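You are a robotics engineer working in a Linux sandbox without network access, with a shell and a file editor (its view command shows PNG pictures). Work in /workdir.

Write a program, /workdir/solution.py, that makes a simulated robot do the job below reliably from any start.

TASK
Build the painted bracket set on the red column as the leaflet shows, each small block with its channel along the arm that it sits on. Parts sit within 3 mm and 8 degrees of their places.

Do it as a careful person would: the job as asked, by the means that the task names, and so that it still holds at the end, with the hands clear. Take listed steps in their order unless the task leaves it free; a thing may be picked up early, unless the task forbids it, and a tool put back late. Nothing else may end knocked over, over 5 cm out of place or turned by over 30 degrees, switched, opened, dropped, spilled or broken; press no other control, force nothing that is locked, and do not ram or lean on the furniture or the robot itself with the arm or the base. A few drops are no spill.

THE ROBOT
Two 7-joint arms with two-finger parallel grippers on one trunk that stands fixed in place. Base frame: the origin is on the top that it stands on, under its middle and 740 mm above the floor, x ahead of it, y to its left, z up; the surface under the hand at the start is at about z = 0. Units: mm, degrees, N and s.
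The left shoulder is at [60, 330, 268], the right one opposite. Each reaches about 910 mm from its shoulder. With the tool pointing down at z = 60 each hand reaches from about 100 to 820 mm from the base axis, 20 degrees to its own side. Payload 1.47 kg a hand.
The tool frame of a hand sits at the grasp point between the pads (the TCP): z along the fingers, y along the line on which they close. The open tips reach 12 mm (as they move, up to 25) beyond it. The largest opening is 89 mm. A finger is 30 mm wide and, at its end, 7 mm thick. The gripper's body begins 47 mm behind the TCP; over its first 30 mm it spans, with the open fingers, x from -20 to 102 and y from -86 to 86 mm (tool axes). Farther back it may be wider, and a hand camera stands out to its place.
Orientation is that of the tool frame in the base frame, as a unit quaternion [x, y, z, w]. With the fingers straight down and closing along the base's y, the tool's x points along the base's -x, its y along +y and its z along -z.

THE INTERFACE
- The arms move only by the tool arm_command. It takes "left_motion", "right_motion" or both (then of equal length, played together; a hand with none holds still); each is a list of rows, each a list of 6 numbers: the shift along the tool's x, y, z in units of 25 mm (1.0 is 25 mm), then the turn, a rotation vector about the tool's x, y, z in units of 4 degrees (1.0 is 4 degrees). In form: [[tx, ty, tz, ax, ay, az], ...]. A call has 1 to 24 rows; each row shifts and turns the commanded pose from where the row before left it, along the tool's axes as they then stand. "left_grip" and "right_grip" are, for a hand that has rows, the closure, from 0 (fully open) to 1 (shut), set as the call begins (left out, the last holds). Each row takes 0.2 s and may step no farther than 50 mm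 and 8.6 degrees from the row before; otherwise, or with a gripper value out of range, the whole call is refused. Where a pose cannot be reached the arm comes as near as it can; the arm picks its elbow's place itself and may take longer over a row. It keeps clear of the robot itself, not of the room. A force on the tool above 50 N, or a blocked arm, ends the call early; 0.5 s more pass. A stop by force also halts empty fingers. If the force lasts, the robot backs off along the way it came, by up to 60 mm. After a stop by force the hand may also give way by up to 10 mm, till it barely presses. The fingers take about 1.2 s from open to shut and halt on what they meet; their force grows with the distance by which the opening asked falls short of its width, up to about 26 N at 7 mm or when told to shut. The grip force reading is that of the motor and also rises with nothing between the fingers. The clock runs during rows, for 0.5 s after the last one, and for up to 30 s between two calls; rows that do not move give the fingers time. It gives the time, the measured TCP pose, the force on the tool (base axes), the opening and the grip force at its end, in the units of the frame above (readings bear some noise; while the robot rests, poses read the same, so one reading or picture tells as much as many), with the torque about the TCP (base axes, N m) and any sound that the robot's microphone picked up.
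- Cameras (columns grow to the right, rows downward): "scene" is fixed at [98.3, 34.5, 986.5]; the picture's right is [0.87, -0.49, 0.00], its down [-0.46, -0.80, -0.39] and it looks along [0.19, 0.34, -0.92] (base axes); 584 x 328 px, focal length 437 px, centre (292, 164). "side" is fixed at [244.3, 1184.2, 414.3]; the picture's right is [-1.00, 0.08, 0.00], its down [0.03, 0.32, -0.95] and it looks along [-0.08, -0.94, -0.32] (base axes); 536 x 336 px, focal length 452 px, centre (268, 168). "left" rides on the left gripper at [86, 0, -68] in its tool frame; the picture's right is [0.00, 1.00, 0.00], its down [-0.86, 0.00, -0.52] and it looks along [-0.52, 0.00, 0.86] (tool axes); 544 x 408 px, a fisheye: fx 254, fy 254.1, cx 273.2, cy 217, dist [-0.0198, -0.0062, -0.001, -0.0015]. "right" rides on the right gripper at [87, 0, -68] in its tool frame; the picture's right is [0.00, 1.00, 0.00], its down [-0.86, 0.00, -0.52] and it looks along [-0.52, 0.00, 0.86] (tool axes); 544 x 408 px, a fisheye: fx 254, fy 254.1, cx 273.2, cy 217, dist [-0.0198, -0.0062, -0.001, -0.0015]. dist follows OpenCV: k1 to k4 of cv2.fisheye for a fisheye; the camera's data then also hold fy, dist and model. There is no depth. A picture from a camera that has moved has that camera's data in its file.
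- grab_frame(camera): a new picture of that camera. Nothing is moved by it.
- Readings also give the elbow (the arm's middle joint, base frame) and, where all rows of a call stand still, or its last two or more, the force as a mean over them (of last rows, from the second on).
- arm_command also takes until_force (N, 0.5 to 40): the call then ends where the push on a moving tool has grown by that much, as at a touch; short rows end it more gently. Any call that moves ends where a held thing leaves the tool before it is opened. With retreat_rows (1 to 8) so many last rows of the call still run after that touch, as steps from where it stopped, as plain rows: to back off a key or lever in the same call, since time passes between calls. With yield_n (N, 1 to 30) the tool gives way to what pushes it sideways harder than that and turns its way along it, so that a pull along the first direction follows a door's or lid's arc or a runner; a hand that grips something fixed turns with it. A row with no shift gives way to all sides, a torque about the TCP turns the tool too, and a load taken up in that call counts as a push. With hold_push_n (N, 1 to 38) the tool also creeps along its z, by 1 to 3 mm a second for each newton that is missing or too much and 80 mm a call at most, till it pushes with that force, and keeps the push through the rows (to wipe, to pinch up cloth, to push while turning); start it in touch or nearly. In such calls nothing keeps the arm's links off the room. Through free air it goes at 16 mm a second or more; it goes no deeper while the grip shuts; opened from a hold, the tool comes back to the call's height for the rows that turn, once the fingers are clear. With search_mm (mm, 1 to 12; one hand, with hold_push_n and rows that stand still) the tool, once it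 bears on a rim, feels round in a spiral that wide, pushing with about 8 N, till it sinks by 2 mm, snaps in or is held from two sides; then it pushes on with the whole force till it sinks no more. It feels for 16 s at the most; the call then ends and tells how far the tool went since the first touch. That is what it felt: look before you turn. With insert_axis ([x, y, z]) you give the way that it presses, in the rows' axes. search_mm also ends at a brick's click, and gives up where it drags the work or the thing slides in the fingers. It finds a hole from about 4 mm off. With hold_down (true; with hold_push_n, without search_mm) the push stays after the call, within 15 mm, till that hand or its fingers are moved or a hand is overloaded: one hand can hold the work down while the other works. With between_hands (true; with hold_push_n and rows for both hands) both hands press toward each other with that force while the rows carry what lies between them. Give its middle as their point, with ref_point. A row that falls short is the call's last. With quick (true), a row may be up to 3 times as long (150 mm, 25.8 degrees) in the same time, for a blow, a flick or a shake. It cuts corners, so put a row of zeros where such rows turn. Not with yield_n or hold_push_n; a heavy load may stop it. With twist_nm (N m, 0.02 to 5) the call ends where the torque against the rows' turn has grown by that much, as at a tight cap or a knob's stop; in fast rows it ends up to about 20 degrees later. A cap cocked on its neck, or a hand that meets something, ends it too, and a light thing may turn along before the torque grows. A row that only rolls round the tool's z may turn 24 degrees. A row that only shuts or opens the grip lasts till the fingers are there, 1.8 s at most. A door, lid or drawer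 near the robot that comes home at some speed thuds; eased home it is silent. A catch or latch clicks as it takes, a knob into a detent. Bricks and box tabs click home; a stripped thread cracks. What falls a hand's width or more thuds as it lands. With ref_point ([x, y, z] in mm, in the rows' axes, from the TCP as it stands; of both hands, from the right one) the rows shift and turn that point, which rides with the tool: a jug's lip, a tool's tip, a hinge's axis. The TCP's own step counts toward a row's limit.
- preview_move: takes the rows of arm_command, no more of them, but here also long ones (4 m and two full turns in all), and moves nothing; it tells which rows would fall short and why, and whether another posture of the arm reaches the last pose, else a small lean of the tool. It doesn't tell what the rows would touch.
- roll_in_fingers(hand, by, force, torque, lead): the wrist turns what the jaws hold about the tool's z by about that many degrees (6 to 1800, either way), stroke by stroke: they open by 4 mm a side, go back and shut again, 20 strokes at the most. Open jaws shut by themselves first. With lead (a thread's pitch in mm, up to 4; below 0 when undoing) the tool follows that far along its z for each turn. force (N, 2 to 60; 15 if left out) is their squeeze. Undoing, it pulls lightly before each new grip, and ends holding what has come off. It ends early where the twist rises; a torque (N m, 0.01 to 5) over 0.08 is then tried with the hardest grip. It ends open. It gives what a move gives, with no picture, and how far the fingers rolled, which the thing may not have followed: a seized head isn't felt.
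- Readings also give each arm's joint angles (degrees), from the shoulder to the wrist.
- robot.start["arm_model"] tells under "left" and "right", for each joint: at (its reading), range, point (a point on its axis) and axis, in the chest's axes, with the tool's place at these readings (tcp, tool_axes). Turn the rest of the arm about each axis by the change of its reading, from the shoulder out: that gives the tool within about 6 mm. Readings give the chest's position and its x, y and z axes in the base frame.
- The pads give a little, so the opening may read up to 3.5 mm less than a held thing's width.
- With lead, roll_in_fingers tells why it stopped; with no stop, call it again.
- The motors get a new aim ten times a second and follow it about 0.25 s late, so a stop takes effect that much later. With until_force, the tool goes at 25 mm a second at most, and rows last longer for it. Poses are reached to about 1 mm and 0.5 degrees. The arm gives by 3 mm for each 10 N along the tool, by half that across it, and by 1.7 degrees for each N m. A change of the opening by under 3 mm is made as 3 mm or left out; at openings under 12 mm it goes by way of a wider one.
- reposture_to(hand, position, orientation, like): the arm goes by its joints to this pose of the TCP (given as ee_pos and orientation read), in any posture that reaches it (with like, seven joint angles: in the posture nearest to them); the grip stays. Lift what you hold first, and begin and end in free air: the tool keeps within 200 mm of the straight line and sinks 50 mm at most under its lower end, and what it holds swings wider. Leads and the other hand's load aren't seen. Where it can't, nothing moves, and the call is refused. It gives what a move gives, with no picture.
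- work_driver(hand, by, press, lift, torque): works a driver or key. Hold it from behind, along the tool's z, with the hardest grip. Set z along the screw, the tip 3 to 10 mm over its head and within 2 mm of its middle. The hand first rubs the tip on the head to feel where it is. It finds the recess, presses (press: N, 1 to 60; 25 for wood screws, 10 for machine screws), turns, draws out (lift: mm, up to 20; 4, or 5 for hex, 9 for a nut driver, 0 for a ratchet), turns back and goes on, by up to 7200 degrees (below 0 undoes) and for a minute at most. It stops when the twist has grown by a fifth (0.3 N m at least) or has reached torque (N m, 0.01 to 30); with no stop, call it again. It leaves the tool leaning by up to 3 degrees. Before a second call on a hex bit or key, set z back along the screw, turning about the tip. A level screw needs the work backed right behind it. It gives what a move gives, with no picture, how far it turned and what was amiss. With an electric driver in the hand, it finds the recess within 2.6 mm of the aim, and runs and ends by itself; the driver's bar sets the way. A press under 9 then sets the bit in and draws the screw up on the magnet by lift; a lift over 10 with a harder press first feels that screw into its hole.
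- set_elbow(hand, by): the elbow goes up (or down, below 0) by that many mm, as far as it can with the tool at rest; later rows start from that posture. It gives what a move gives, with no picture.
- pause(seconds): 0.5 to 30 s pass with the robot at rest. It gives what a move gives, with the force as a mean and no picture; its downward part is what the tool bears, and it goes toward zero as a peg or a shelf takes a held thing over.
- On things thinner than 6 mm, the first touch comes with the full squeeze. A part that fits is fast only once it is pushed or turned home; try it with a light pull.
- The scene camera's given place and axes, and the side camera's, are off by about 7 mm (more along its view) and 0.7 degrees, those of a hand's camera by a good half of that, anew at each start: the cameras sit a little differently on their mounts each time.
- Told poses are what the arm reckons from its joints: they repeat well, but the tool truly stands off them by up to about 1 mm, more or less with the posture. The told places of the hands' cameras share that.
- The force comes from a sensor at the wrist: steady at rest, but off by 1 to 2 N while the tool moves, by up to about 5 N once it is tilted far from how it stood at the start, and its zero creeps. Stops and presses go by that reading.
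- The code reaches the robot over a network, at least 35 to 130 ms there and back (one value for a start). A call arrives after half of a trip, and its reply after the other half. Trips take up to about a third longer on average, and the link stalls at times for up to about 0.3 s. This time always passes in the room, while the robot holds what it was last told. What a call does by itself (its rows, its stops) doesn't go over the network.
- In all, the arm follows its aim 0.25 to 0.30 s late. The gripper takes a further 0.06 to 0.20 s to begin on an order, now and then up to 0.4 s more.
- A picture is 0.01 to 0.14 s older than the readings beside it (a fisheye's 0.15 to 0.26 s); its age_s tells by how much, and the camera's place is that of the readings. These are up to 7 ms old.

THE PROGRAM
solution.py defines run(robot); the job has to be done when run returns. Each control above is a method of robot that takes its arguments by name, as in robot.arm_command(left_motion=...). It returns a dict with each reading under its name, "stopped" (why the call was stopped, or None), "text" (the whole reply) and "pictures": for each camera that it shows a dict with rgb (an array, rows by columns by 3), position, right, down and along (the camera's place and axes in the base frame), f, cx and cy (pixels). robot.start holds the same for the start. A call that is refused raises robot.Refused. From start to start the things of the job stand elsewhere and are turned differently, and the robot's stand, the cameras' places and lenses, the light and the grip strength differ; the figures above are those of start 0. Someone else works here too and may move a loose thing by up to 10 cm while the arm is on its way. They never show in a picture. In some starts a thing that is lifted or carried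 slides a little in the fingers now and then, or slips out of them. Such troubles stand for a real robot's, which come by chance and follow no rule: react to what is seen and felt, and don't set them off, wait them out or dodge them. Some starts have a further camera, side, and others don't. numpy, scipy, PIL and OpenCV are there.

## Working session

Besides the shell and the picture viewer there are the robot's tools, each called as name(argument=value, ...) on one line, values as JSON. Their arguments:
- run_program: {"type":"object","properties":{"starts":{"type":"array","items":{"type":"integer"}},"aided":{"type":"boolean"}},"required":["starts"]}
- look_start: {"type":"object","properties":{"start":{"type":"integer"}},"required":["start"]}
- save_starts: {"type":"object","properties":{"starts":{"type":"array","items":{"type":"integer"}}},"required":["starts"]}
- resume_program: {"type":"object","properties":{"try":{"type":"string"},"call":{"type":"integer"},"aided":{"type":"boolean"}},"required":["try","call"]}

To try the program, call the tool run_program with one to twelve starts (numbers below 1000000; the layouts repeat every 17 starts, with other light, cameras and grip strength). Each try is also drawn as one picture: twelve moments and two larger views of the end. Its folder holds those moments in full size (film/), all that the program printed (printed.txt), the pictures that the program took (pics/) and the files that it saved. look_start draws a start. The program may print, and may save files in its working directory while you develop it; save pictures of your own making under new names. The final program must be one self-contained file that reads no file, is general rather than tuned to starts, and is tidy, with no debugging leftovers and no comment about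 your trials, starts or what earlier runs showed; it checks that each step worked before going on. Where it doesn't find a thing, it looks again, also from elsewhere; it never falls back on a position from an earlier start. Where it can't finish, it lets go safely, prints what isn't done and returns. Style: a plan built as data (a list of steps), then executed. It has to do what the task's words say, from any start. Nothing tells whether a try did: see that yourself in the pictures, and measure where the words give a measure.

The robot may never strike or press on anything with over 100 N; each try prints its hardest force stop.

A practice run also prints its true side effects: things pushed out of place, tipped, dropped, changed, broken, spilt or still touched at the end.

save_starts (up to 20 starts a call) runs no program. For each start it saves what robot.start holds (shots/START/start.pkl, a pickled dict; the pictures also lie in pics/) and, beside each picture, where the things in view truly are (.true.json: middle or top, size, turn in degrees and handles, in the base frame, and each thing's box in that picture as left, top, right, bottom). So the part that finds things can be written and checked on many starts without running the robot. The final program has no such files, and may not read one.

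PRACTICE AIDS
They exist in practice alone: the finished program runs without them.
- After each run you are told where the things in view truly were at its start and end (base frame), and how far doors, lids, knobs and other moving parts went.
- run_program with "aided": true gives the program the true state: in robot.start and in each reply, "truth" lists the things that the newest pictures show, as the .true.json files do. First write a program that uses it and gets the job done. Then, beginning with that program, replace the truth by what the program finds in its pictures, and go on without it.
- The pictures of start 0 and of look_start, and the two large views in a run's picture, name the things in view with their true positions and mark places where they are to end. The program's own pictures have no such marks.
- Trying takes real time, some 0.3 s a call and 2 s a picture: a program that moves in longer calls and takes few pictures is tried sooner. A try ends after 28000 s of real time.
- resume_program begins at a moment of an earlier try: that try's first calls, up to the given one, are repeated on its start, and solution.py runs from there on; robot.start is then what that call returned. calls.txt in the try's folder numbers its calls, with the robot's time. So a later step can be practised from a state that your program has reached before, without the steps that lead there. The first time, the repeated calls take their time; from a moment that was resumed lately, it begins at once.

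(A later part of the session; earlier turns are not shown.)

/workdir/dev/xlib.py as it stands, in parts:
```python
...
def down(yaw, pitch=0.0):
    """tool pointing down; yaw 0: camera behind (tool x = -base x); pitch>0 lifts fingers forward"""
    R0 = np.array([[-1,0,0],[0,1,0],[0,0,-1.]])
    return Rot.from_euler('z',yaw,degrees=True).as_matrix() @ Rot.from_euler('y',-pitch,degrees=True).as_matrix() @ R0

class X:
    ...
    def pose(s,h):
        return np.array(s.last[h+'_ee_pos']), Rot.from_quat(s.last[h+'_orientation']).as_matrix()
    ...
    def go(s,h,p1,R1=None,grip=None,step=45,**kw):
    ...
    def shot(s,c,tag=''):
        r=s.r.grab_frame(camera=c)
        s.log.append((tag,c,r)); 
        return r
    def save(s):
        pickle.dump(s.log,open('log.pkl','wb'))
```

View /workdir/runs/002_start3/film.png

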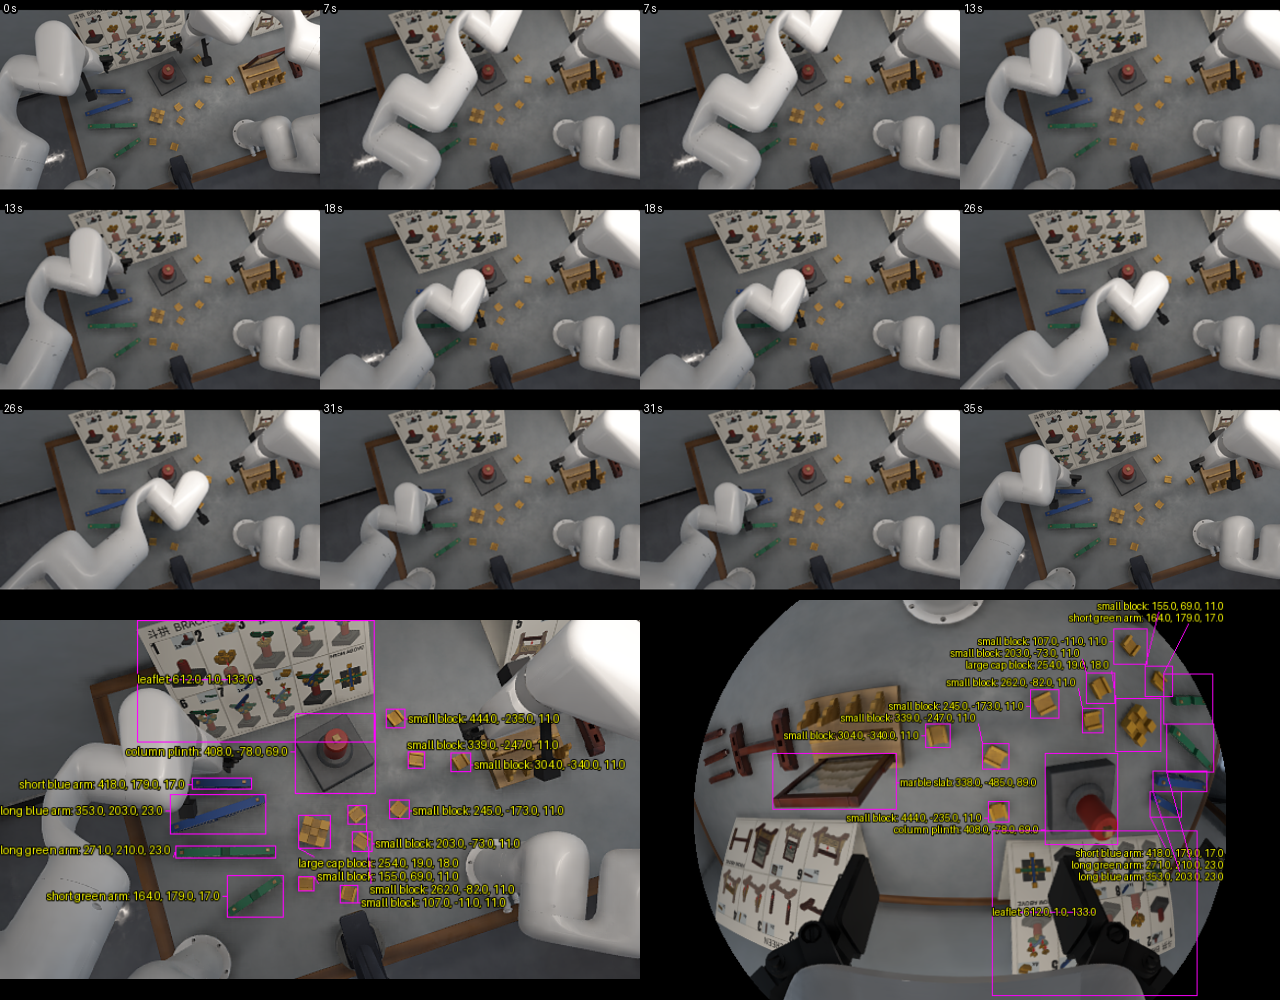

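```bash
cd /workdir
cat > dev/kin0.py <<'EOF'
import pickle, numpy as np
from scipy.spatial.transform import Rotation as Rot
np.set_printoptions(precision=3,suppress=True,linewidth=150)
for s in (0,3,7):
  st=pickle.load(open(f'/workdir/shots/{s}/start.pkl','rb'))
  for h in ('left','right'):
    m=st['arm_model'][h]
    P=np.array(m['point']);A=np.array(m['axis']);tcp=np.array(m['tcp']);T=np.array(m['tool_axes'])
    at=np.array(m['at'])
    for i in range(7):
        R=Rot.from_rotvec(A[i]*-at[i],degrees=True).as_matrix()
        P[i+1:]=(P[i+1:]-P[i])@R.T+P[i]; A[i+1:]=A[i+1:]@R.T; tcp=R@(tcp-P[i])+P[i]; T=T@R.T
    print(s,h); print(np.c_[P,A]); print(tcp,T.ravel())
EOF
python3 dev/kin0.py | head -40
```

```text
0 left
[[ 60.    330.      0.      0.      0.     -1.   ]
 [ 60.    330.      0.     -0.      1.      0.   ]
 [ 60.032 330.038 293.049  -0.      0.     -1.   ]
 [112.559 330.003 292.979  -0.      1.      0.   ]
 [ 35.055 329.957 635.48    0.      0.     -1.   ]
 [ 35.055 329.957 635.48   -0.      1.      0.   ]
 [-40.9   329.938 732.407   0.      0.     -1.   ]]
[-40.937 329.888 882.207] [-1. -0. -0.  0. -1. -0. -0. -0.  1.]
0 right
[[  60.    -330.       0.       0.       0.       1.   ]
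 [  60.    -330.       0.      -0.       1.       0.   ]
 [  60.012 -329.938  292.986   -0.      -0.       1.   ]
 [ 112.53  -329.962  293.053    0.       1.       0.   ]
 [  35.044 -330.011  635.55     0.      -0.       1.   ]
 [  35.044 -330.011  635.55     0.       1.       0.   ]
 [ -40.976 -329.985  732.613    0.      -0.       1.   ]]
[ -40.963 -329.944  882.414] [-1.  0.  0. -0. -1. -0.  0. -0.  1.]
3 left
[[ 60.    330.      0.      0.      0.     -1.   ]
 [ 60.    330.      0.      0.      1.      0.   ]
 [ 59.962 330.018 293.089   0.      0.     -1.   ]
 [112.502 329.956 293.048   0.      1.     -0.   ]
 [ 34.995 330.005 635.546   0.     -0.     -1.   ]
 [ 34.995 330.005 635.546   0.      1.     -0.   ]
 [-40.997 329.998 732.54    0.     -0.     -1.   ]]
[-41.003 329.923 882.34 ] [-1.  0. -0. -0. -1.  0. -0.  0.  1.]
3 right
[[  60.    -330.       0.       0.       0.       1.   ]
 [  60.    -330.       0.       0.       1.       0.   ]
 [  60.043 -330.032  293.044    0.       0.       1.   ]
 [ 112.529 -330.088  293.016    0.       1.      -0.   ]
 [  35.049 -330.014  635.501    0.       0.       1.   ]
 [  35.049 -330.014  635.501   -0.       1.      -0.   ]
 [ -40.906 -330.006  732.569    0.      -0.       1.   ]]
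[ -40.863 -330.016  882.37 ] [-1. -0.  0.  0. -1. -0.  0. -0.  1.]
7 left
[[ 60.    330.      0.      0.      0.     -1.   ]
 [ 60.    330.      0.      0.      1.      0.   ]
 [ 60.044 329.984 293.021  -0.     -0.     -1.   ]
```

```bash
cd /workdir; cat dev/xlib.py > solution.py; cat >> solution.py <<'EOF'

def run(robot):
    x=X(robot)
    L='left'
    x.go('right',[330,-200,300],down(0))
    x.go(L,[300,100,200],down(57))
    def st(tag):
        p,R=x.pose(L); print(tag,p,Rot.from_matrix(down(57).T@R).as_rotvec(degrees=True).round(2),x.last['left_force'],x.last['left_grip_width'],x.last['left_grip_force'],x.last['clock'],x.last['stopped'])
    for i in range(3):
        x.last=robot.arm_command(left_motion=[[0]*6]); st('zero')
    for ax in range(3):
      for sg in (1,1,1,1,-1,-1,-1,-1,-1,-1,1,1):
        r=[0]*6; r[ax]=sg*0.3/25
        x.last=robot.arm_command(left_motion=[r]); st(f'step {ax} {sg}')
    def show(tag):
        # left points along -y, right camera looks along +y
        P=np.array([330,30,300.])
        x.go(L,[330,100,300],down(-90,0))
        x.go(L,P,down(-90,85))
        for k,(yaw,pit,d) in enumerate(((90,70,(66,0,45)),(60,70,(66,0,50)),(120,70,(66,0,50)),(90,35,(66,0,55)))):
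            R=down(yaw,pit)
            x.go('right',P-R@np.array(d)-R[:,2]*60,R)
            x.go('right',P-R@np.array(d),R)
            r=x.shot('right',tag); x.log[-1]=(tag,'right',r,x.last)
            x.go('right',P-R@np.array(d)-R[:,2]*60,R)
        x.go('right',[330,-200,300],down(45,0))
        x.go(L,[330,100,300],down(-90,0))
    def grab(tag,xy,z,yaw,w):
        x.go(L,[*xy,200],down(yaw),grip=1-(w+24)/89)
        x.go(L,[*xy,z+40],down(yaw)); r=x.shot(L,tag+' pre'); x.log[-1]=(tag+' pre',L,r,x.last)
        x.go(L,[*xy,z],down(yaw),step=10); r=x.shot(L,tag+' at'); x.log[-1]=(tag+' at',L,r,x.last)
        x.last=robot.arm_command(left_motion=[[0]*6],left_grip=1); st('shut')
        r=x.shot(L,tag+' shut'); x.log[-1]=(tag+' shut',L,r,x.last)
        x.go(L,[*xy,200],down(yaw)); r=x.shot(L,tag+' held'); x.log[-1]=(tag+' held',L,r,x.last)
        print([t for t in r['truth'] if t['centre'][2]>150])
        show(tag)
        x.go(L,[*xy,200],down(yaw))
        x.go(L,[*xy,z+10],down(yaw))
        x.go(L,[*xy,z-5],down(yaw),step=3,until_force=4); print(x.last['text'])
        x.last=robot.arm_command(left_motion=[[0]*6],left_grip=1-(w+24)/89); st('open')
        x.go(L,[*xy,200],down(yaw))
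    try:
        grab('cap',(254,19),28,-33,56)
        grab('small',(262,-82),20,-70,30)
        grab('sblue',(418,179),24,-107,18)
        grab('lgreen',(271,210),30,-106,18)
    finally:
        x.save()
EOF
```

```text
(no output)
```

run_program(starts=[3], aided=true)

```text
start 3: the program ran to its end; ended at 198 s after 182 calls; force stops 0; side effects: none; picture: runs/004_start3/film.png
truly, at the start (base frame, mm): column plinth middle [408.0, -78.0, 69.0], turned -168.0 degrees; large cap block middle [254.0, 19.0, 18.0], turned 57.0 degrees; short green arm middle [164.0, 179.0, 17.0], turned 106.0 degrees; short blue arm middle [418.0, 179.0, 17.0], turned 73.0 degrees; small block middle [155.0, 69.0, 11.0], turned -111.0 degrees; small block middle [304.0, -340.0, 11.0], turned -169.0 degrees; small block middle [262.0, -82.0, 11.0], turned 110.0 degrees; small block middle [245.0, -173.0, 11.0], turned -59.0 degrees; long green arm middle [271.0, 210.0, 23.0], turned 74.0 degrees; long blue arm middle [353.0, 203.0, 23.0], turned -89.0 degrees; small block middle [203.0, -73.0, 11.0], turned 39.0 degrees; small block middle [339.0, -247.0, 11.0], turned 64.0 degrees; small block middle [107.0, -11.0, 11.0], turned 145.0 degrees; small block middle [444.0, -235.0, 11.0], turned 19.0 degrees; leaflet middle [612.0, 1.0, 133.0], turned -90.0 degrees; marble slab middle [338.0, -485.0, 89.0], turned -90.0 degrees
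truly, at the end (base frame, mm): column plinth middle [408.0, -78.0, 69.0], turned -168.0 degrees; large cap block middle [254.0, 20.0, 18.0], turned 57.0 degrees; short green arm middle [164.0, 179.0, 17.0], turned 106.0 degrees; short blue arm middle [418.0, 179.0, 17.0], turned 73.0 degrees; small block middle [155.0, 69.0, 11.0], turned -111.0 degrees; small block middle [304.0, -340.0, 11.0], turned -169.0 degrees; small block middle [262.0, -81.0, 11.0], turned 110.0 degrees; small block middle [245.0, -173.0, 11.0], turned -59.0 degrees; long green arm middle [271.0, 210.0, 23.0], turned 74.0 degrees; long blue arm middle [353.0, 203.0, 23.0], turned -89.0 degrees; small block middle [203.0, -73.0, 11.0], turned 39.0 degrees; small block middle [339.0, -247.0, 11.0], turned 64.0 degrees; small block middle [107.0, -11.0, 11.0], turned 145.0 degrees; small block middle [444.0, -235.0, 11.0], turned 19.0 degrees; carved bracket middle [270.0, -412.0, 46.0], turned 176.0 degrees; marble slab middle [370.0, -477.0, 89.0], turned -93.0 degrees
e measured one [-2.4, 1.3, 0.1] 88.8 [124.7, -112.6, -47.0, 147.8, -71.8, 62.3, -175.1] []
right go [330.   18.1 432.1] err [-0.3 -0.  -0.9] [-0.2 -0.2  0.2] None [-1.5, 0.7, -0.3] 88.8 [142.9, -74.9, -45.7, 115.9, -55.3, 84.5, -175.3] []
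right go [330.   52.5 382.9] err [ 0.1 -0.   0.4] [0.3 0.2 0. ] None [-1.5, 0.2, -0.3] 88.8 [145.4, -76.6, -52.2, 120.2, -61.3, 78.9, -173.2] []
right go [330.   18.1 432.1] err [-0.3 -0.5 -0.5] [-0.4 -0.3 -0.1] None [-1.5, 0.4, -0.4] 88.8 [143.3, -75.5, -45.4, 115.9, -55.6, 84.9, -175.4] []
right go [ 330. -200.  300.] err [-0.1 -0.4  1.4] [ 0.3 -0.2 -0. ] None [-0.2, -0.2, -0.2] 88.8 [112.8, -73.4, -45.0, 131.4, -46.0, 108.7, -146.4] []
left go [330. 100. 300.] err [-0.3  0.1  0.2] [-0.2  0.1 -0.2] None [-0.6, -0.2, -0.3] 0.0 [144.7, -81.3, -48.5, 121.6, -57.6, 118.7, -171.8] []
left go [271. 210. 200.] err [  6.2 -13.2  12.4] [ 0.2  0.1 -2. ] None [-0.4, -0.1, -0.1] 0.0 [141.8, -115.6, -39.8, 145.5, -60.2, 138.6, -175.2] []
left go [271. 210.  40.] err [  5.4 -12.9 170.3] [ 0.2  0.1 -2. ] None [-0.7, -0.1, -0.3] 0.0 [141.6, -116.0, -40.0, 145.9, -60.4, 138.6, -175.2] []
left go [271. 210.  25.] err [  1.  -15.4 172. ] [ 0.2  1.2 -2.5] None [-0.5, -0.1, -0.2] 0.0 [139.4, -115.9, -43.2, 148.0, -61.8, 137.0, -175.2] []
clock: 195.8
left_ee_pos: [272.0, 194.6, 197.0]
left_orientation: [0.785, 0.619, 0.007, -0.008]
left_force: [-0.5, -0.1, -0.2]
left_moment: [0.02, -0.07, -0.01]
left_grip_width: 0.0
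left_grip_force: 19.3
left_joint angles: [139.4, -115.9, -43.2, 148.0, -61.8, 137.0, -175.2]
left_elbow: [295.9, 485.0, 174.0]
left hand out of reach, approached as far as the arm can: row 3 (row 3: joint 2, 7 at its end (1 is at the shoulder); short by 5.0 mm and 0.0 degrees)
right_ee_pos: [329.9, -200.4, 301.3]
right_orientation: [-0.383, 0.924, -0.002, 0.003]
right_force: [-0.2, -0.1, -0.3]
right_moment: [0.0, -0.02, 0.0]
right_grip_width: 88.8
right_grip_force: 0.0
right_joint angles: [112.7, -73.4, -45.0, 131.4, -46.0, 108.7, -146.5]
right_elbow: [199.0, -565.1, 387.1]
left joints allow a turn about the tool's z of: [0.0, -360.0]
chest position: [0.1, -0.2, 268.1]
chest axes: [[1.0, 0.0, 0.0], [0.0, 1.0, 0.0], [0.0, 0.0, 1.0]]
hardest press of base, trunk or arm so far: 48 N
stops so far: 24
open [272.  194.7 196.9] [ -1.62   0.6  160.64] [-0.6, -0.3, -0.1] 42.0 0.1 197.4 None
left go [271. 210. 200.] err [  0.4 -14.1  -1.8] [ 0.2  1.2 -2.5] None [-0.6, 0.0, -0.2] 42.0 [139.3, -115.8, -43.0, 148.1, -61.4, 137.0, -175.1] []
```

```bash
cd /workdir; cut -c1-200 runs/004_start3/printed.txt | head -90; python3 -c "
import pickle
from PIL import Image
L=pickle.load(open('runs/004_start3/log.pkl','rb'))
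print([(i,l[0]) for i,l in enumerate(L)])
def mont(idx,name):
    W=Image.new('RGB',(544*4,408*((len(idx)+3)//4)))
    for j,i in enumerate(idx):
        t,c,r=L[i][:3]
        W.paste(Image.fromarray(r['pictures'][c]['rgb']).rotate(180),((j%4)*544,(j//4)*408))
    W.save(name)
mont(range(16),'v/a.png')
"
```

```text
right go [ 330. -200.  300.] err [-0.7 -0.6 -0.3] [-0.1 -0.5 -0.1] None [-0.4, -0.3, -0.2] 88.8 [72.3, -45.2, -32.6, 136.0, -22.9, 84.5, -129.9] []
left go [300. 100. 200.] err [0.1 0.  0.3] [-0.1 -0.1 -0.1] None [-0.3, 0.2, 0.1] 88.8 [37.0, -25.3, 6.3, 145.9, 3.1, 59.5, -81.9] []
zero [300.1 100.2 200.5] [-0.05  0.1   0.03] [-0.2, -0.1, -0.1] 88.8 0.0 4.4 None
zero [300.2 100.2 200.5] [-0.05  0.1   0.03] [-0.1, 0.0, -0.4] 88.8 0.0 5.2 None
zero [300.2 100.2 200.5] [-0.05  0.1   0.03] [0.0, -0.2, -0.3] 88.8 0.0 6.0 None
step 0 1 [300.2 100.2 200.5] [-0.05  0.1   0.03] [-0.1, -0.1, -0.2] 88.8 0.1 6.8 None
step 0 1 [299.7  99.2 200.3] [-0.05  0.1   0.03] [-0.3, -0.3, -0.1] 88.8 0.0 7.7 None
step 0 1 [299.7  99.3 200.4] [-0.05  0.1   0.03] [-0.3, -0.2, -0.1] 88.8 0.1 8.5 None
step 0 1 [299.7  99.3 200.3] [-0.05  0.1   0.03] [-0.4, -0.1, 0.0] 88.8 0.0 9.3 None
step 0 -1 [299.7  99.3 200.3] [-0.05  0.1   0.03] [-0.3, 0.1, -0.1] 88.8 0.0 10.1 None
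step 0 -1 [299.7  99.3 200.3] [-0.05  0.1   0.03] [-0.3, -0.3, 0.0] 88.8 0.0 10.9 None
step 0 -1 [299.7  99.3 200.3] [-0.05  0.1   0.03] [-0.3, -0.1, -0.1] 88.8 0.0 11.8 None
step 0 -1 [300.2 100.5 200.4] [-0.11  0.2   0.03] [-0.2, -0.3, 0.1] 88.8 0.0 12.6 None
step 0 -1 [300.2 100.4 200.4] [-0.05  0.1   0.03] [-0.1, -0.2, 0.0] 88.8 0.0 13.4 None
step 0 -1 [300.2 100.4 200.4] [-0.05  0.1   0.03] [-0.1, -0.1, 0.0] 88.8 0.0 14.2 None
step 0 1 [300.2 100.4 200.4] [-0.05  0.1   0.03] [-0.2, -0.2, -0.2] 88.8 0.2 15.0 None
step 0 1 [300.2 100.4 200.4] [-0.05  0.1   0.03] [-0.3, 0.0, -0.2] 88.8 0.1 15.9 None
step 1 1 [300.2 100.4 200.4] [-0.05  0.1   0.03] [-0.2, 0.1, -0.1] 88.8 0.1 16.7 None
step 1 1 [300.2 100.4 200.4] [-0.05  0.1   0.03] [-0.1, -0.3, 0.0] 88.8 0.1 17.5 None
step 1 1 [299.3 100.7 200.3] [-0.05  0.1   0.03] [-0.1, -0.2, 0.1] 88.8 0.0 18.3 None
step 1 1 [299.3 100.7 200.3] [-0.05  0.1   0.03] [-0.2, -0.3, 0.1] 88.8 0.0 19.1 None
step 1 -1 [299.3 100.7 200.3] [-0.05  0.1   0.03] [-0.1, -0.3, 0.1] 88.8 0.0 20.0 None
step 1 -1 [299.3 100.7 200.3] [-0.05  0.1   0.03] [-0.2, -0.1, 0.0] 88.8 0.1 20.8 None
step 1 -1 [300.2 100.4 200.3] [-0.05  0.1   0.03] [-0.2, -0.1, 0.2] 88.8 0.1 21.6 None
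step 1 -1 [300.2 100.4 200.4] [-0.05  0.1   0.03] [-0.1, -0.2, -0.1] 88.8 0.0 22.5 None
step 1 -1 [300.2 100.4 200.3] [-0.05  0.1   0.03] [-0.2, -0.2, 0.0] 88.8 0.0 23.3 None
step 1 -1 [300.2 100.4 200.3] [-0.05  0.1   0.03] [-0.1, -0.1, 0.0] 88.8 0.1 24.1 None
step 1 1 [300.2 100.4 200.3] [-0.05  0.1   0.03] [-0.2, -0.1, 0.0] 88.8 0.0 24.9 None
step 1 1 [300.2 100.4 200.3] [-0.05  0.1   0.03] [-0.2, -0.2, 0.0] 88.8 0.0 25.8 None
step 2 1 [300.2 100.4 200.3] [-0.05  0.1   0.03] [0.0, -0.1, -0.1] 88.8 0.1 26.6 None
step 2 1 [300.2 100.4 200.3] [-0.05  0.1   0.03] [-0.3, 0.0, -0.2] 88.8 0.1 27.4 None
step 2 1 [300.1 100.2 199.2] [-0.05  0.1   0.03] [-0.1, 0.1, -0.1] 88.8 0.0 28.2 None
step 2 1 [300.1 100.2 199.3] [-0.05  0.1   0.03] [-0.3, 0.1, 0.0] 88.8 0.0 29.0 None
step 2 -1 [300.1 100.2 199.3] [-0.05  0.1   0.03] [-0.2, 0.1, 0.0] 88.8 0.0 29.9 None
step 2 -1 [300.1 100.2 199.3] [-0.05  0.1   0.03] [-0.3, 0.0, 0.0] 88.8 0.0 30.7 None
step 2 -1 [300.3 100.2 200.3] [-0.05  0.1   0.03] [-0.3, 0.0, -0.1] 88.8 0.1 31.5 None
step 2 -1 [300.3 100.2 200.2] [-0.05  0.1   0.03] [-0.2, 0.0, -0.3] 88.8 0.1 32.3 None
step 2 -1 [300.3 100.2 200.2] [-0.05  0.1   0.03] [-0.1, 0.0, -0.3] 88.8 0.1 33.1 None
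step 2 -1 [300.1 100.4 201.3] [-0.05  0.1   0.03] [0.0, 0.0, -0.2] 88.8 0.1 34.0 None
step 2 1 [300.1 100.4 201.2] [-0.05  0.1   0.03] [0.1, 0.0, -0.3] 88.8 0.1 34.8 None
step 2 1 [300.2 100.4 200.1] [-0.05  0.1   0.03] [0.0, -0.2, -0.1] 88.8 0.1 35.6 None
left go [254.  19. 200.] err [-0.5  0.1  0.1] [-0.1  0.  -0. ] None [-0.2, 0.2, -0.4] 80.0 [56.7, -18.1, 1.4, 140.1, 0.4, 58.1, -155.2] []
left go [254.  19.  68.] err [ 0.3 -0.6  0.1] [-0.1  0.1 -0.1] None [-0.4, 0.0, -0.3] 80.0 [56.1, -2.0, 2.0, 149.5, 0.0, 32.7, -154.8] []
left go [254.  19.  28.] err [ 0.5 -0.2  0.5] [ 0.  -0.3  0.1] None [-0.3, 0.3, 0.0] 80.0 [55.6, 5.1, 2.3, 150.6, -0.5, 24.0, -154.7] []
shut [254.3  18.8  28.3] [ 1.70e-01 -5.00e-02  9.01e+01] [-0.5, 0.1, 0.2] 56.0 24.5 43.9 None
left go [254.  19. 200.] err [-0.5  1.4  0. ] [ 0.1 -0.1  0.1] None [0.1, 0.0, -1.0] 56.0 [54.9, -18.5, 2.9, 140.6, 1.1, 57.7, -156.0] []
[{'name': 'large cap block', 'centre': [254.0, 20.0, 190.0], 'size': [56.0, 56.0, 35.0], 'yaw': 57.0, 'tilt': 0, 'foot_top_z': [172.0, 207.0]}]
left go [330. 100. 300.] err [ 1.2 -0.9  0.1] [-0.   0.2 -0.2] None [-0.2, -0.2, -0.9] 56.0 [139.9, -75.7, -50.8, 122.0, -54.5, 113.0, -175.3] []
left go [330.  30. 300.] err [-1.1 36.6  0.5] [-0.1 46.  -0.1] None [0.7, 0.2, -1.6] 56.0 [135.6, -115.8, -44.7, 142.4, -73.2, 98.5, -175.4] []
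right go [330.  -46.1 397.9] err [ 0.  -8.5 -4.2] [3.6 3.7 4.1] stopped in row 14 (right hand): the arm was blocked (forearm on something outside); the commanded pose is now the measured one [-1.5, 1.
right go [330.   10.3 377.4] err [  0.6 -61.   16.9] [4.  3.9 3.1] stopped in row 2 (right hand): the arm was blocked (forearm on something outside); the commanded pose is now the measured one [-2.0, 
right go [330.  -46.1 397.9] err [-0.3 -4.2 -2.4] [4.1 3.9 2.5] stopped in row 1 (right hand): the arm was blocked (forearm on something outside); the commanded pose is now the measured one [-1.8, 1.1
right go [289.6 -40.  399.6] err [ 0.8  0.3 -0. ] [-0.  -0.2 -0.1] None [-1.5, 0.9, 0.2] 88.8 [105.2, -91.9, -43.9, 162.5, -89.9, 47.0, -134.2] []
right go [317.8   8.9 379.1] err [ 0.9 -0.7 -0.5] [0.3 0.1 0.1] None [-1.6, 0.8, 0.6] 88.8 [114.2, -83.1, -53.6, 156.3, -104.9, 44.3, -124.5] []
right go [289.6 -40.  399.6] err [-0.7 -0.6  0.9] [-0.  -0.  -0.1] None [-2.0, 1.0, 0.3] 88.8 [104.7, -91.7, -43.6, 162.6, -89.0, 46.6, -134.5] []
right go [370.4 -40.  399.6] err [-47.9   0.9   3.9] [33.1  0.5 11.8] stopped in row 5 (right hand): the arm was blocked (forearm on something outside); the commanded pose is now the measured one [-2.
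right go [342.2   8.9 379.1] err [-19.8 -47.1  25. ] [32.6  0.7 11.3] stopped in row 2 (right hand): the arm was blocked (forearm on something outside); the commanded pose is now the measured one [-2.
right go [370.4 -40.  399.6] err [-47.    2.    4.9] [32.8  1.3 10.8] stopped in row 2 (right hand): the arm was blocked (forearm on something outside); the commanded pose is now the measured one [-1.
right go [330.   18.1 432.1] err [-0.2 -0.1  0.3] [-0.1 -0.1  0.2] None [-1.1, 0.6, -0.4] 88.8 [142.8, -74.8, -45.5, 115.8, -55.3, 84.6, -175.2] []
right go [330.   52.5 382.9] err [-0.3 -0.7 -0.4] [-0.  -0.2  0.2] None [-1.2, 0.5, -0.3] 88.8 [144.2, -75.8, -52.6, 120.7, -60.2, 77.4, -173.6] []
right go [330.   18.1 432.1] err [ 0.4 -0.4  0.8] [-0.1  0.  -0.1] None [-1.3, 0.6, -0.2] 88.8 [143.5, -75.1, -45.4, 115.5, -55.7, 85.3, -175.3] []
right go [ 330. -200.  300.] err [-0.5  0.6 -0.6] [ 0.  -0.1  0.1] None [-0.6, 0.1, -0.1] 88.8 [112.9, -73.5, -45.3, 131.5, -46.1, 108.5, -146.1] []
left go [330. 100. 300.] err [0.5 0.1 0.3] [-0.   0.3 -0.2] None [-0.6, -0.2, -1.0] 56.0 [144.9, -81.2, -48.6, 121.3, -57.6, 118.9, -171.8] []
left go [254.  19. 200.] err [-0.6  0.   0.1] [ 0.5 -0.3 -0. ] None [-0.4, 0.1, -1.0] 56.0 [147.9, -73.0, -64.0, 134.6, -59.9, 94.8, -105.1] []
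left go [254.  19.  38.] err [-0.1  0.2 -0.3] [-0.3  0.1 -0. ] None [-0.6, -0.2, -0.7] 56.0 [148.9, -78.0, -89.4, 142.9, -82.2, 81.1, -101.8] []
left go [254.  19.  23.] err [0.  0.1 5.4] [ 0.1 -0.  -0. ] stopped in row 5 (left hand): the force on the tool changed by as much as was asked; the commanded pose now lies on the row's line, as far a
clock: 76.2
left_ee_pos: [254.0, 19.1, 28.4]
left_orientation: [0.284, 0.959, -0.001, 0.0]
left_force: [-0.6, 0.3, 0.4]
left_moment: [0.01, -0.09, 0.0]
left_grip_width: 56.0
left_grip_force: 24.2
left_joint angles: [148.8, -78.2, -91.1, 143.2, -83.8, 79.8, -101.7]
left_elbow: [332.9, 433.9, 327.0]
right_ee_pos: [329.7, -199.4, 299.9]
right_orientation: [-0.383, 0.924, -0.001, 0.002]
right_force: [-0.5, -0.2, -0.1]
right_moment: [0.03, -0.08, -0.01]
right_grip_width: 88.8
right_grip_force: 0.2
right_joint angles: [112.9, -73.5, -45.3, 131.5, -46.1, 108.5, -146.3]
right_elbow: [199.9, -564.1, 387.1]
left joints allow a turn about the tool's z of: [70.0, -280.0]
chest position: [0.1, -0.2, 268.1]
chest axes: [[1.0, 0.0, 0.0], [0.0, 1.0, 0.0], [0.0, 0.0, 1.0]]
hardest press of base, trunk or arm so far: 40 N
stops so far: 6
stopped in row 5 (left hand): the force on the tool changed by as much as was asked; the commanded pose now lies on the row's line, as far along as the tool got
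open [254.   19.1  28.3] [1.100e-01 6.000e-02 8.999e+01] [-0.6, -0.2, -0.2] 80.0 0.0 77.8 None
[(0, 'cap pre'), (1, 'cap at'), (2, 'cap shut'), (3, 'cap held'), (4, 'cap'), (5, 'cap'), (6, 'cap'), (7, 'cap'), (8, 'small pre'), (9, 'small at'), (10, 'small shut'), (11, 'small held'), (12, 'small'), (13, 'small'), (14, 'small'), (15, 'small'), (16, 'sblue pre'), (17, 'sblue at'), (18, 'sblue shut'), (19, 'sblue held'), (20, 'sblue'), (21, 'sblue'), (22, 'sblue'), (23, 'sblue'), (24, 'lgreen pre'), (25, 'lgreen at'), (26, 'lgreen shut'), (27, 'lgreen held'), (28, 'lgreen'), (29, 'lgreen'), (30, 'lgreen'), (31, 'lgreen')]
```

View /workdir/v/a.png

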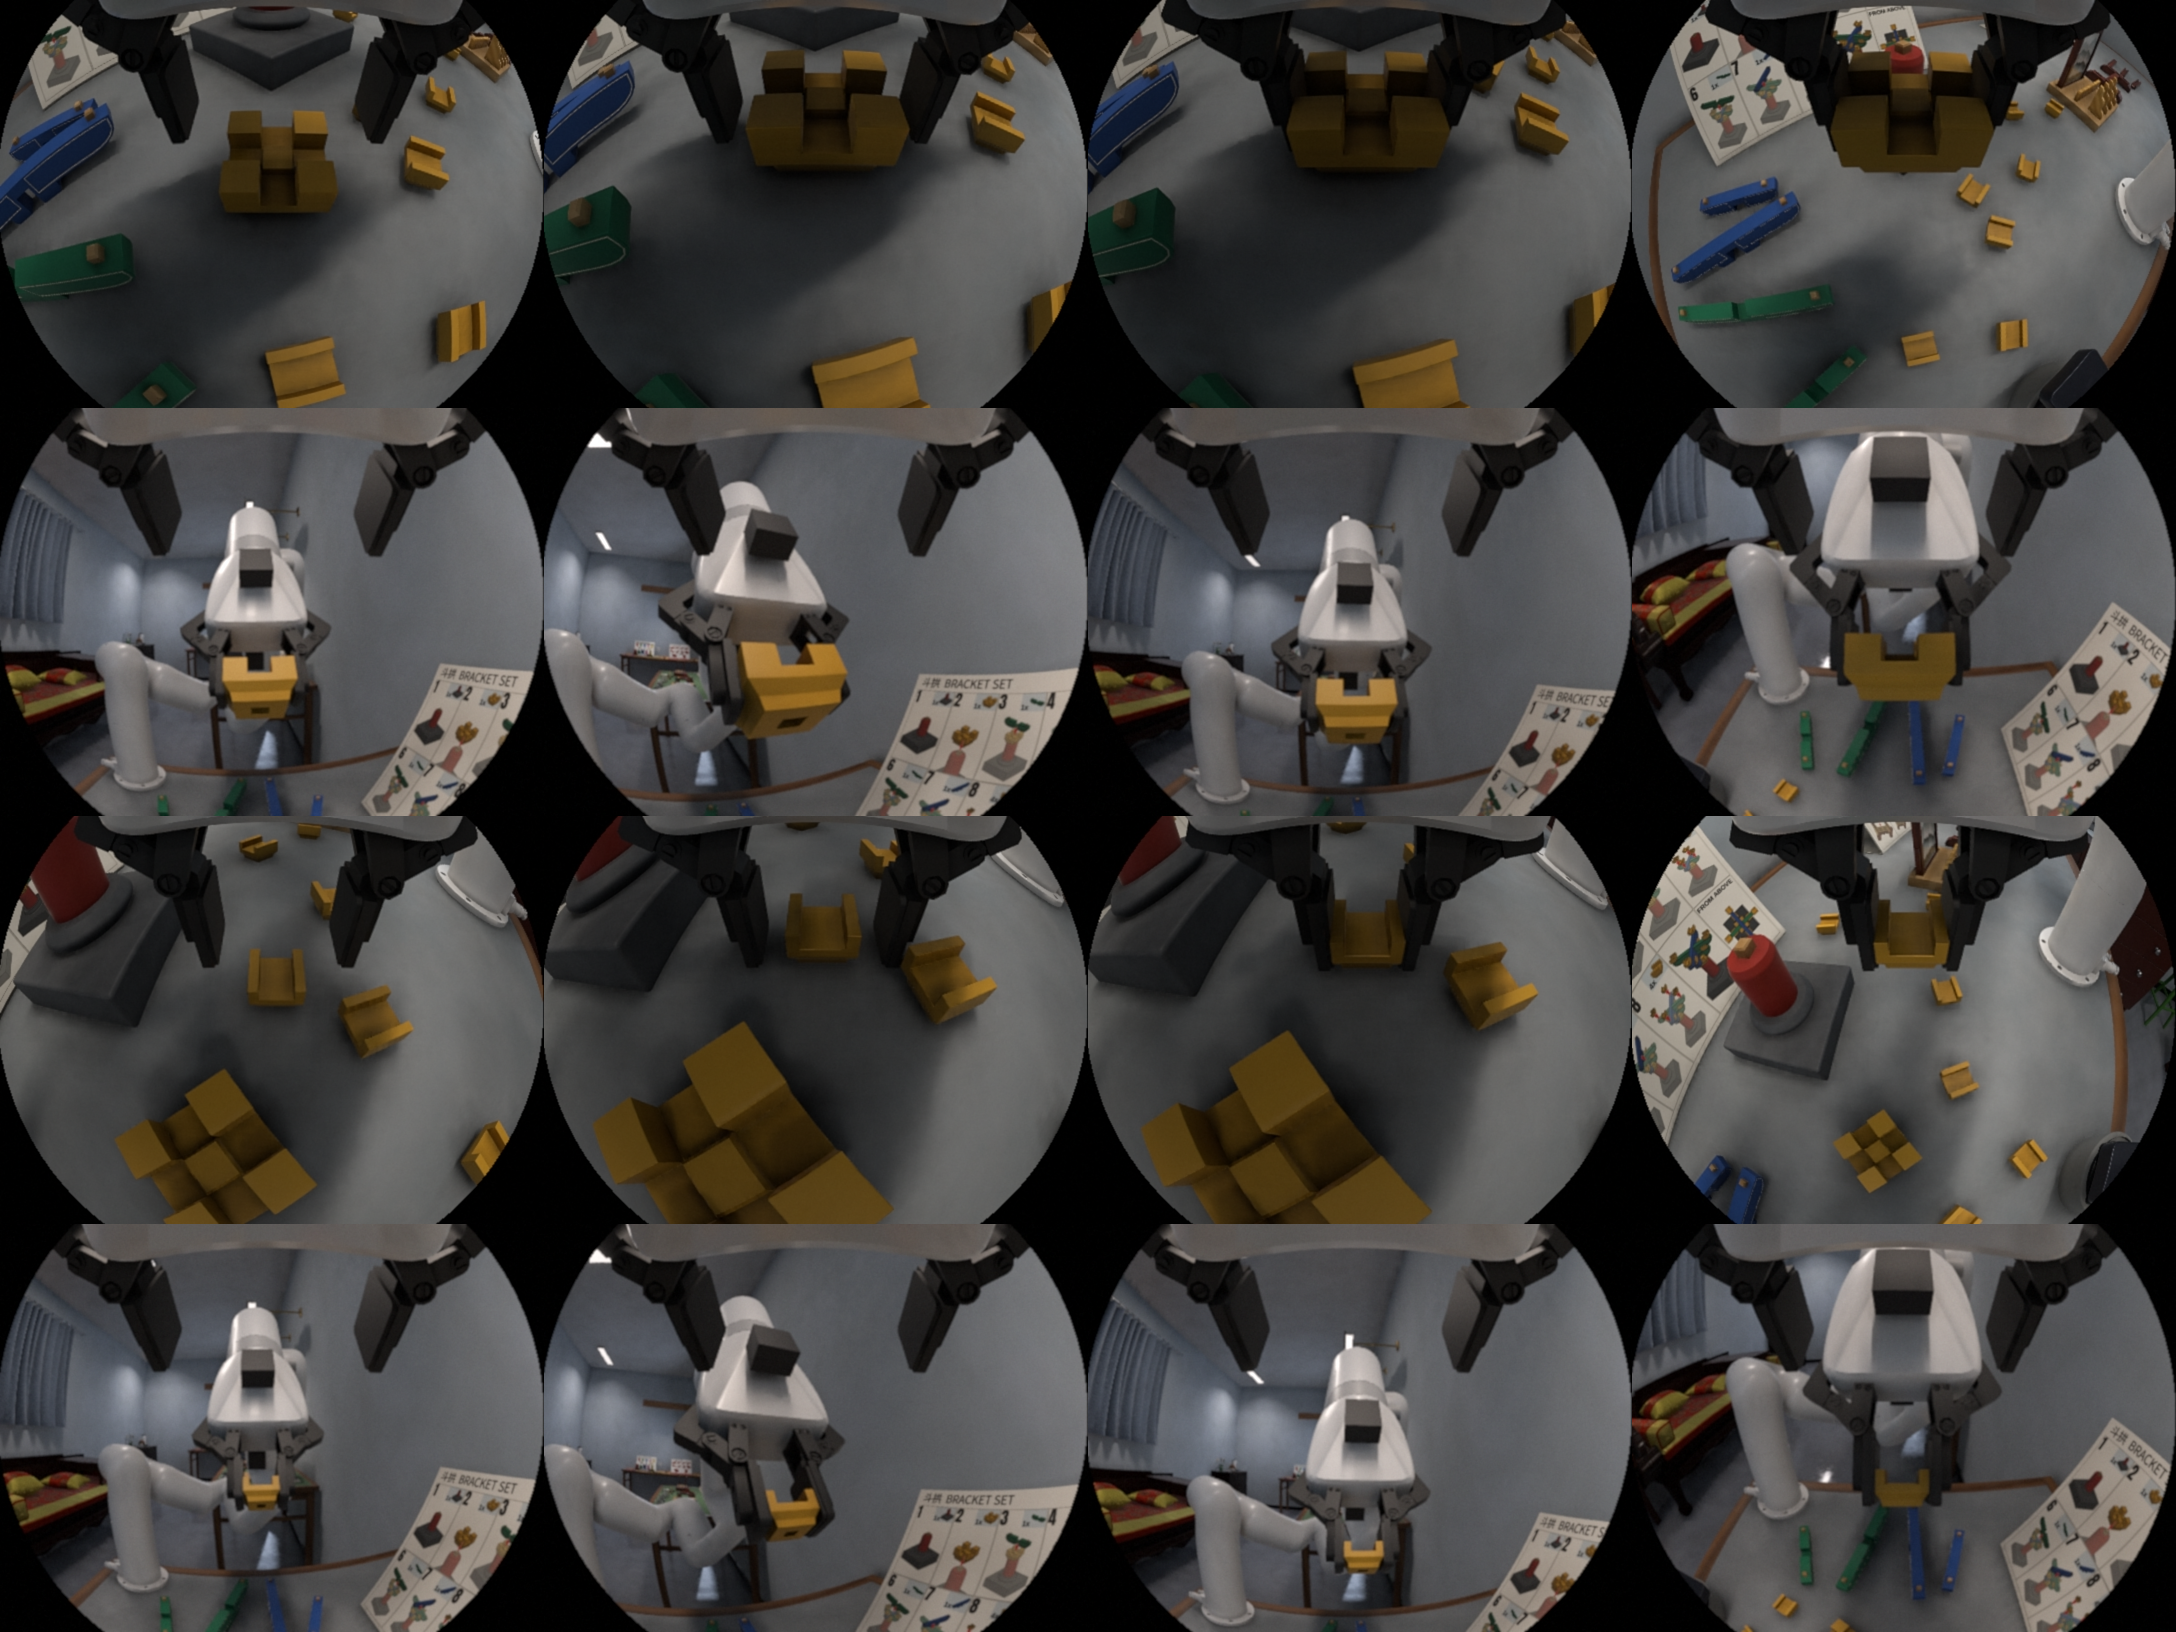

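```bash
cd /workdir; cat > dev/rect.py <<'EOF'
import numpy as np, cv2
def project(pic,X):
    C=np.array([pic['right'],pic['down'],pic['along']]); v=(X-pic['position'])@C.T
    r=np.hypot(v[...,0],v[...,1])+1e-9; th=np.arctan2(r,v[...,2]); k=pic['dist']
    d=th*(1+k[0]*th**2+k[1]*th**4+k[2]*th**6+k[3]*th**8)
    return np.stack([pic['cx']+pic['f']*d*v[...,0]/r,pic['cy']+pic['fy']*d*v[...,1]/r],-1)
def plane(pic,o,ex,ey,w,h,s):
    u,v=np.meshgrid((np.arange(int(w*s))-w*s/2)/s,(np.arange(int(h*s))-h*s/2)/s)
    X=np.array(o)+u[...,None]*np.array(ex)+v[...,None]*np.array(ey)
    p=project(pic,X).astype(np.float32)
    return cv2.remap(pic['rgb'],p[...,0],p[...,1],cv2.INTER_CUBIC)
EOF
python3 -c "
import pickle,numpy as np
from PIL import Image
L=pickle.load(open('runs/004_start3/log.pkl','rb'))
def crop(i,cx,cy,r,g=1.0):
    t,c,rr=L[i][:3]
    a=np.array(Image.fromarray(rr['pictures'][c]['rgb']).rotate(180).crop((cx-r,cy-r,cx+r,cy+r)).resize((540,540),Image.BICUBIC)).astype(float)
    return np.clip(a*g,0,255).astype(np.uint8)
a=np.vstack([np.hstack([crop(5,250,280,65),crop(7,268,255,70),crop(1,285,110,95,2.5)]),np.hstack([crop(13,248,290,40),crop(15,270,265,40),crop(11,280,110,55,2)])])
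Image.fromarray(a).save('v/a.png')
"; grep -n "shut" runs/004_start3/printed.txt
```

```text
45:shut [254.3  18.8  28.3] [ 1.70e-01 -5.00e-02  9.01e+01] [-0.5, 0.1, 0.2] 56.0 24.5 43.9 None
95:shut [262.3 -83.5  25.2] [  0.26  -0.18 126.89] [0.0, 1.9, 10.9] 29.5 25.1 86.0 None
145:shut [366.2  96.3 197.6] [ -0.37   0.69 151.94] [-0.4, -0.1, -0.3] 0.0 19.2 125.2 None
195:shut [315.6 175.3 216.7] [ -1.17   0.47 158.69] [-0.7, -0.1, -0.3] 0.0 19.3 163.0 None
```

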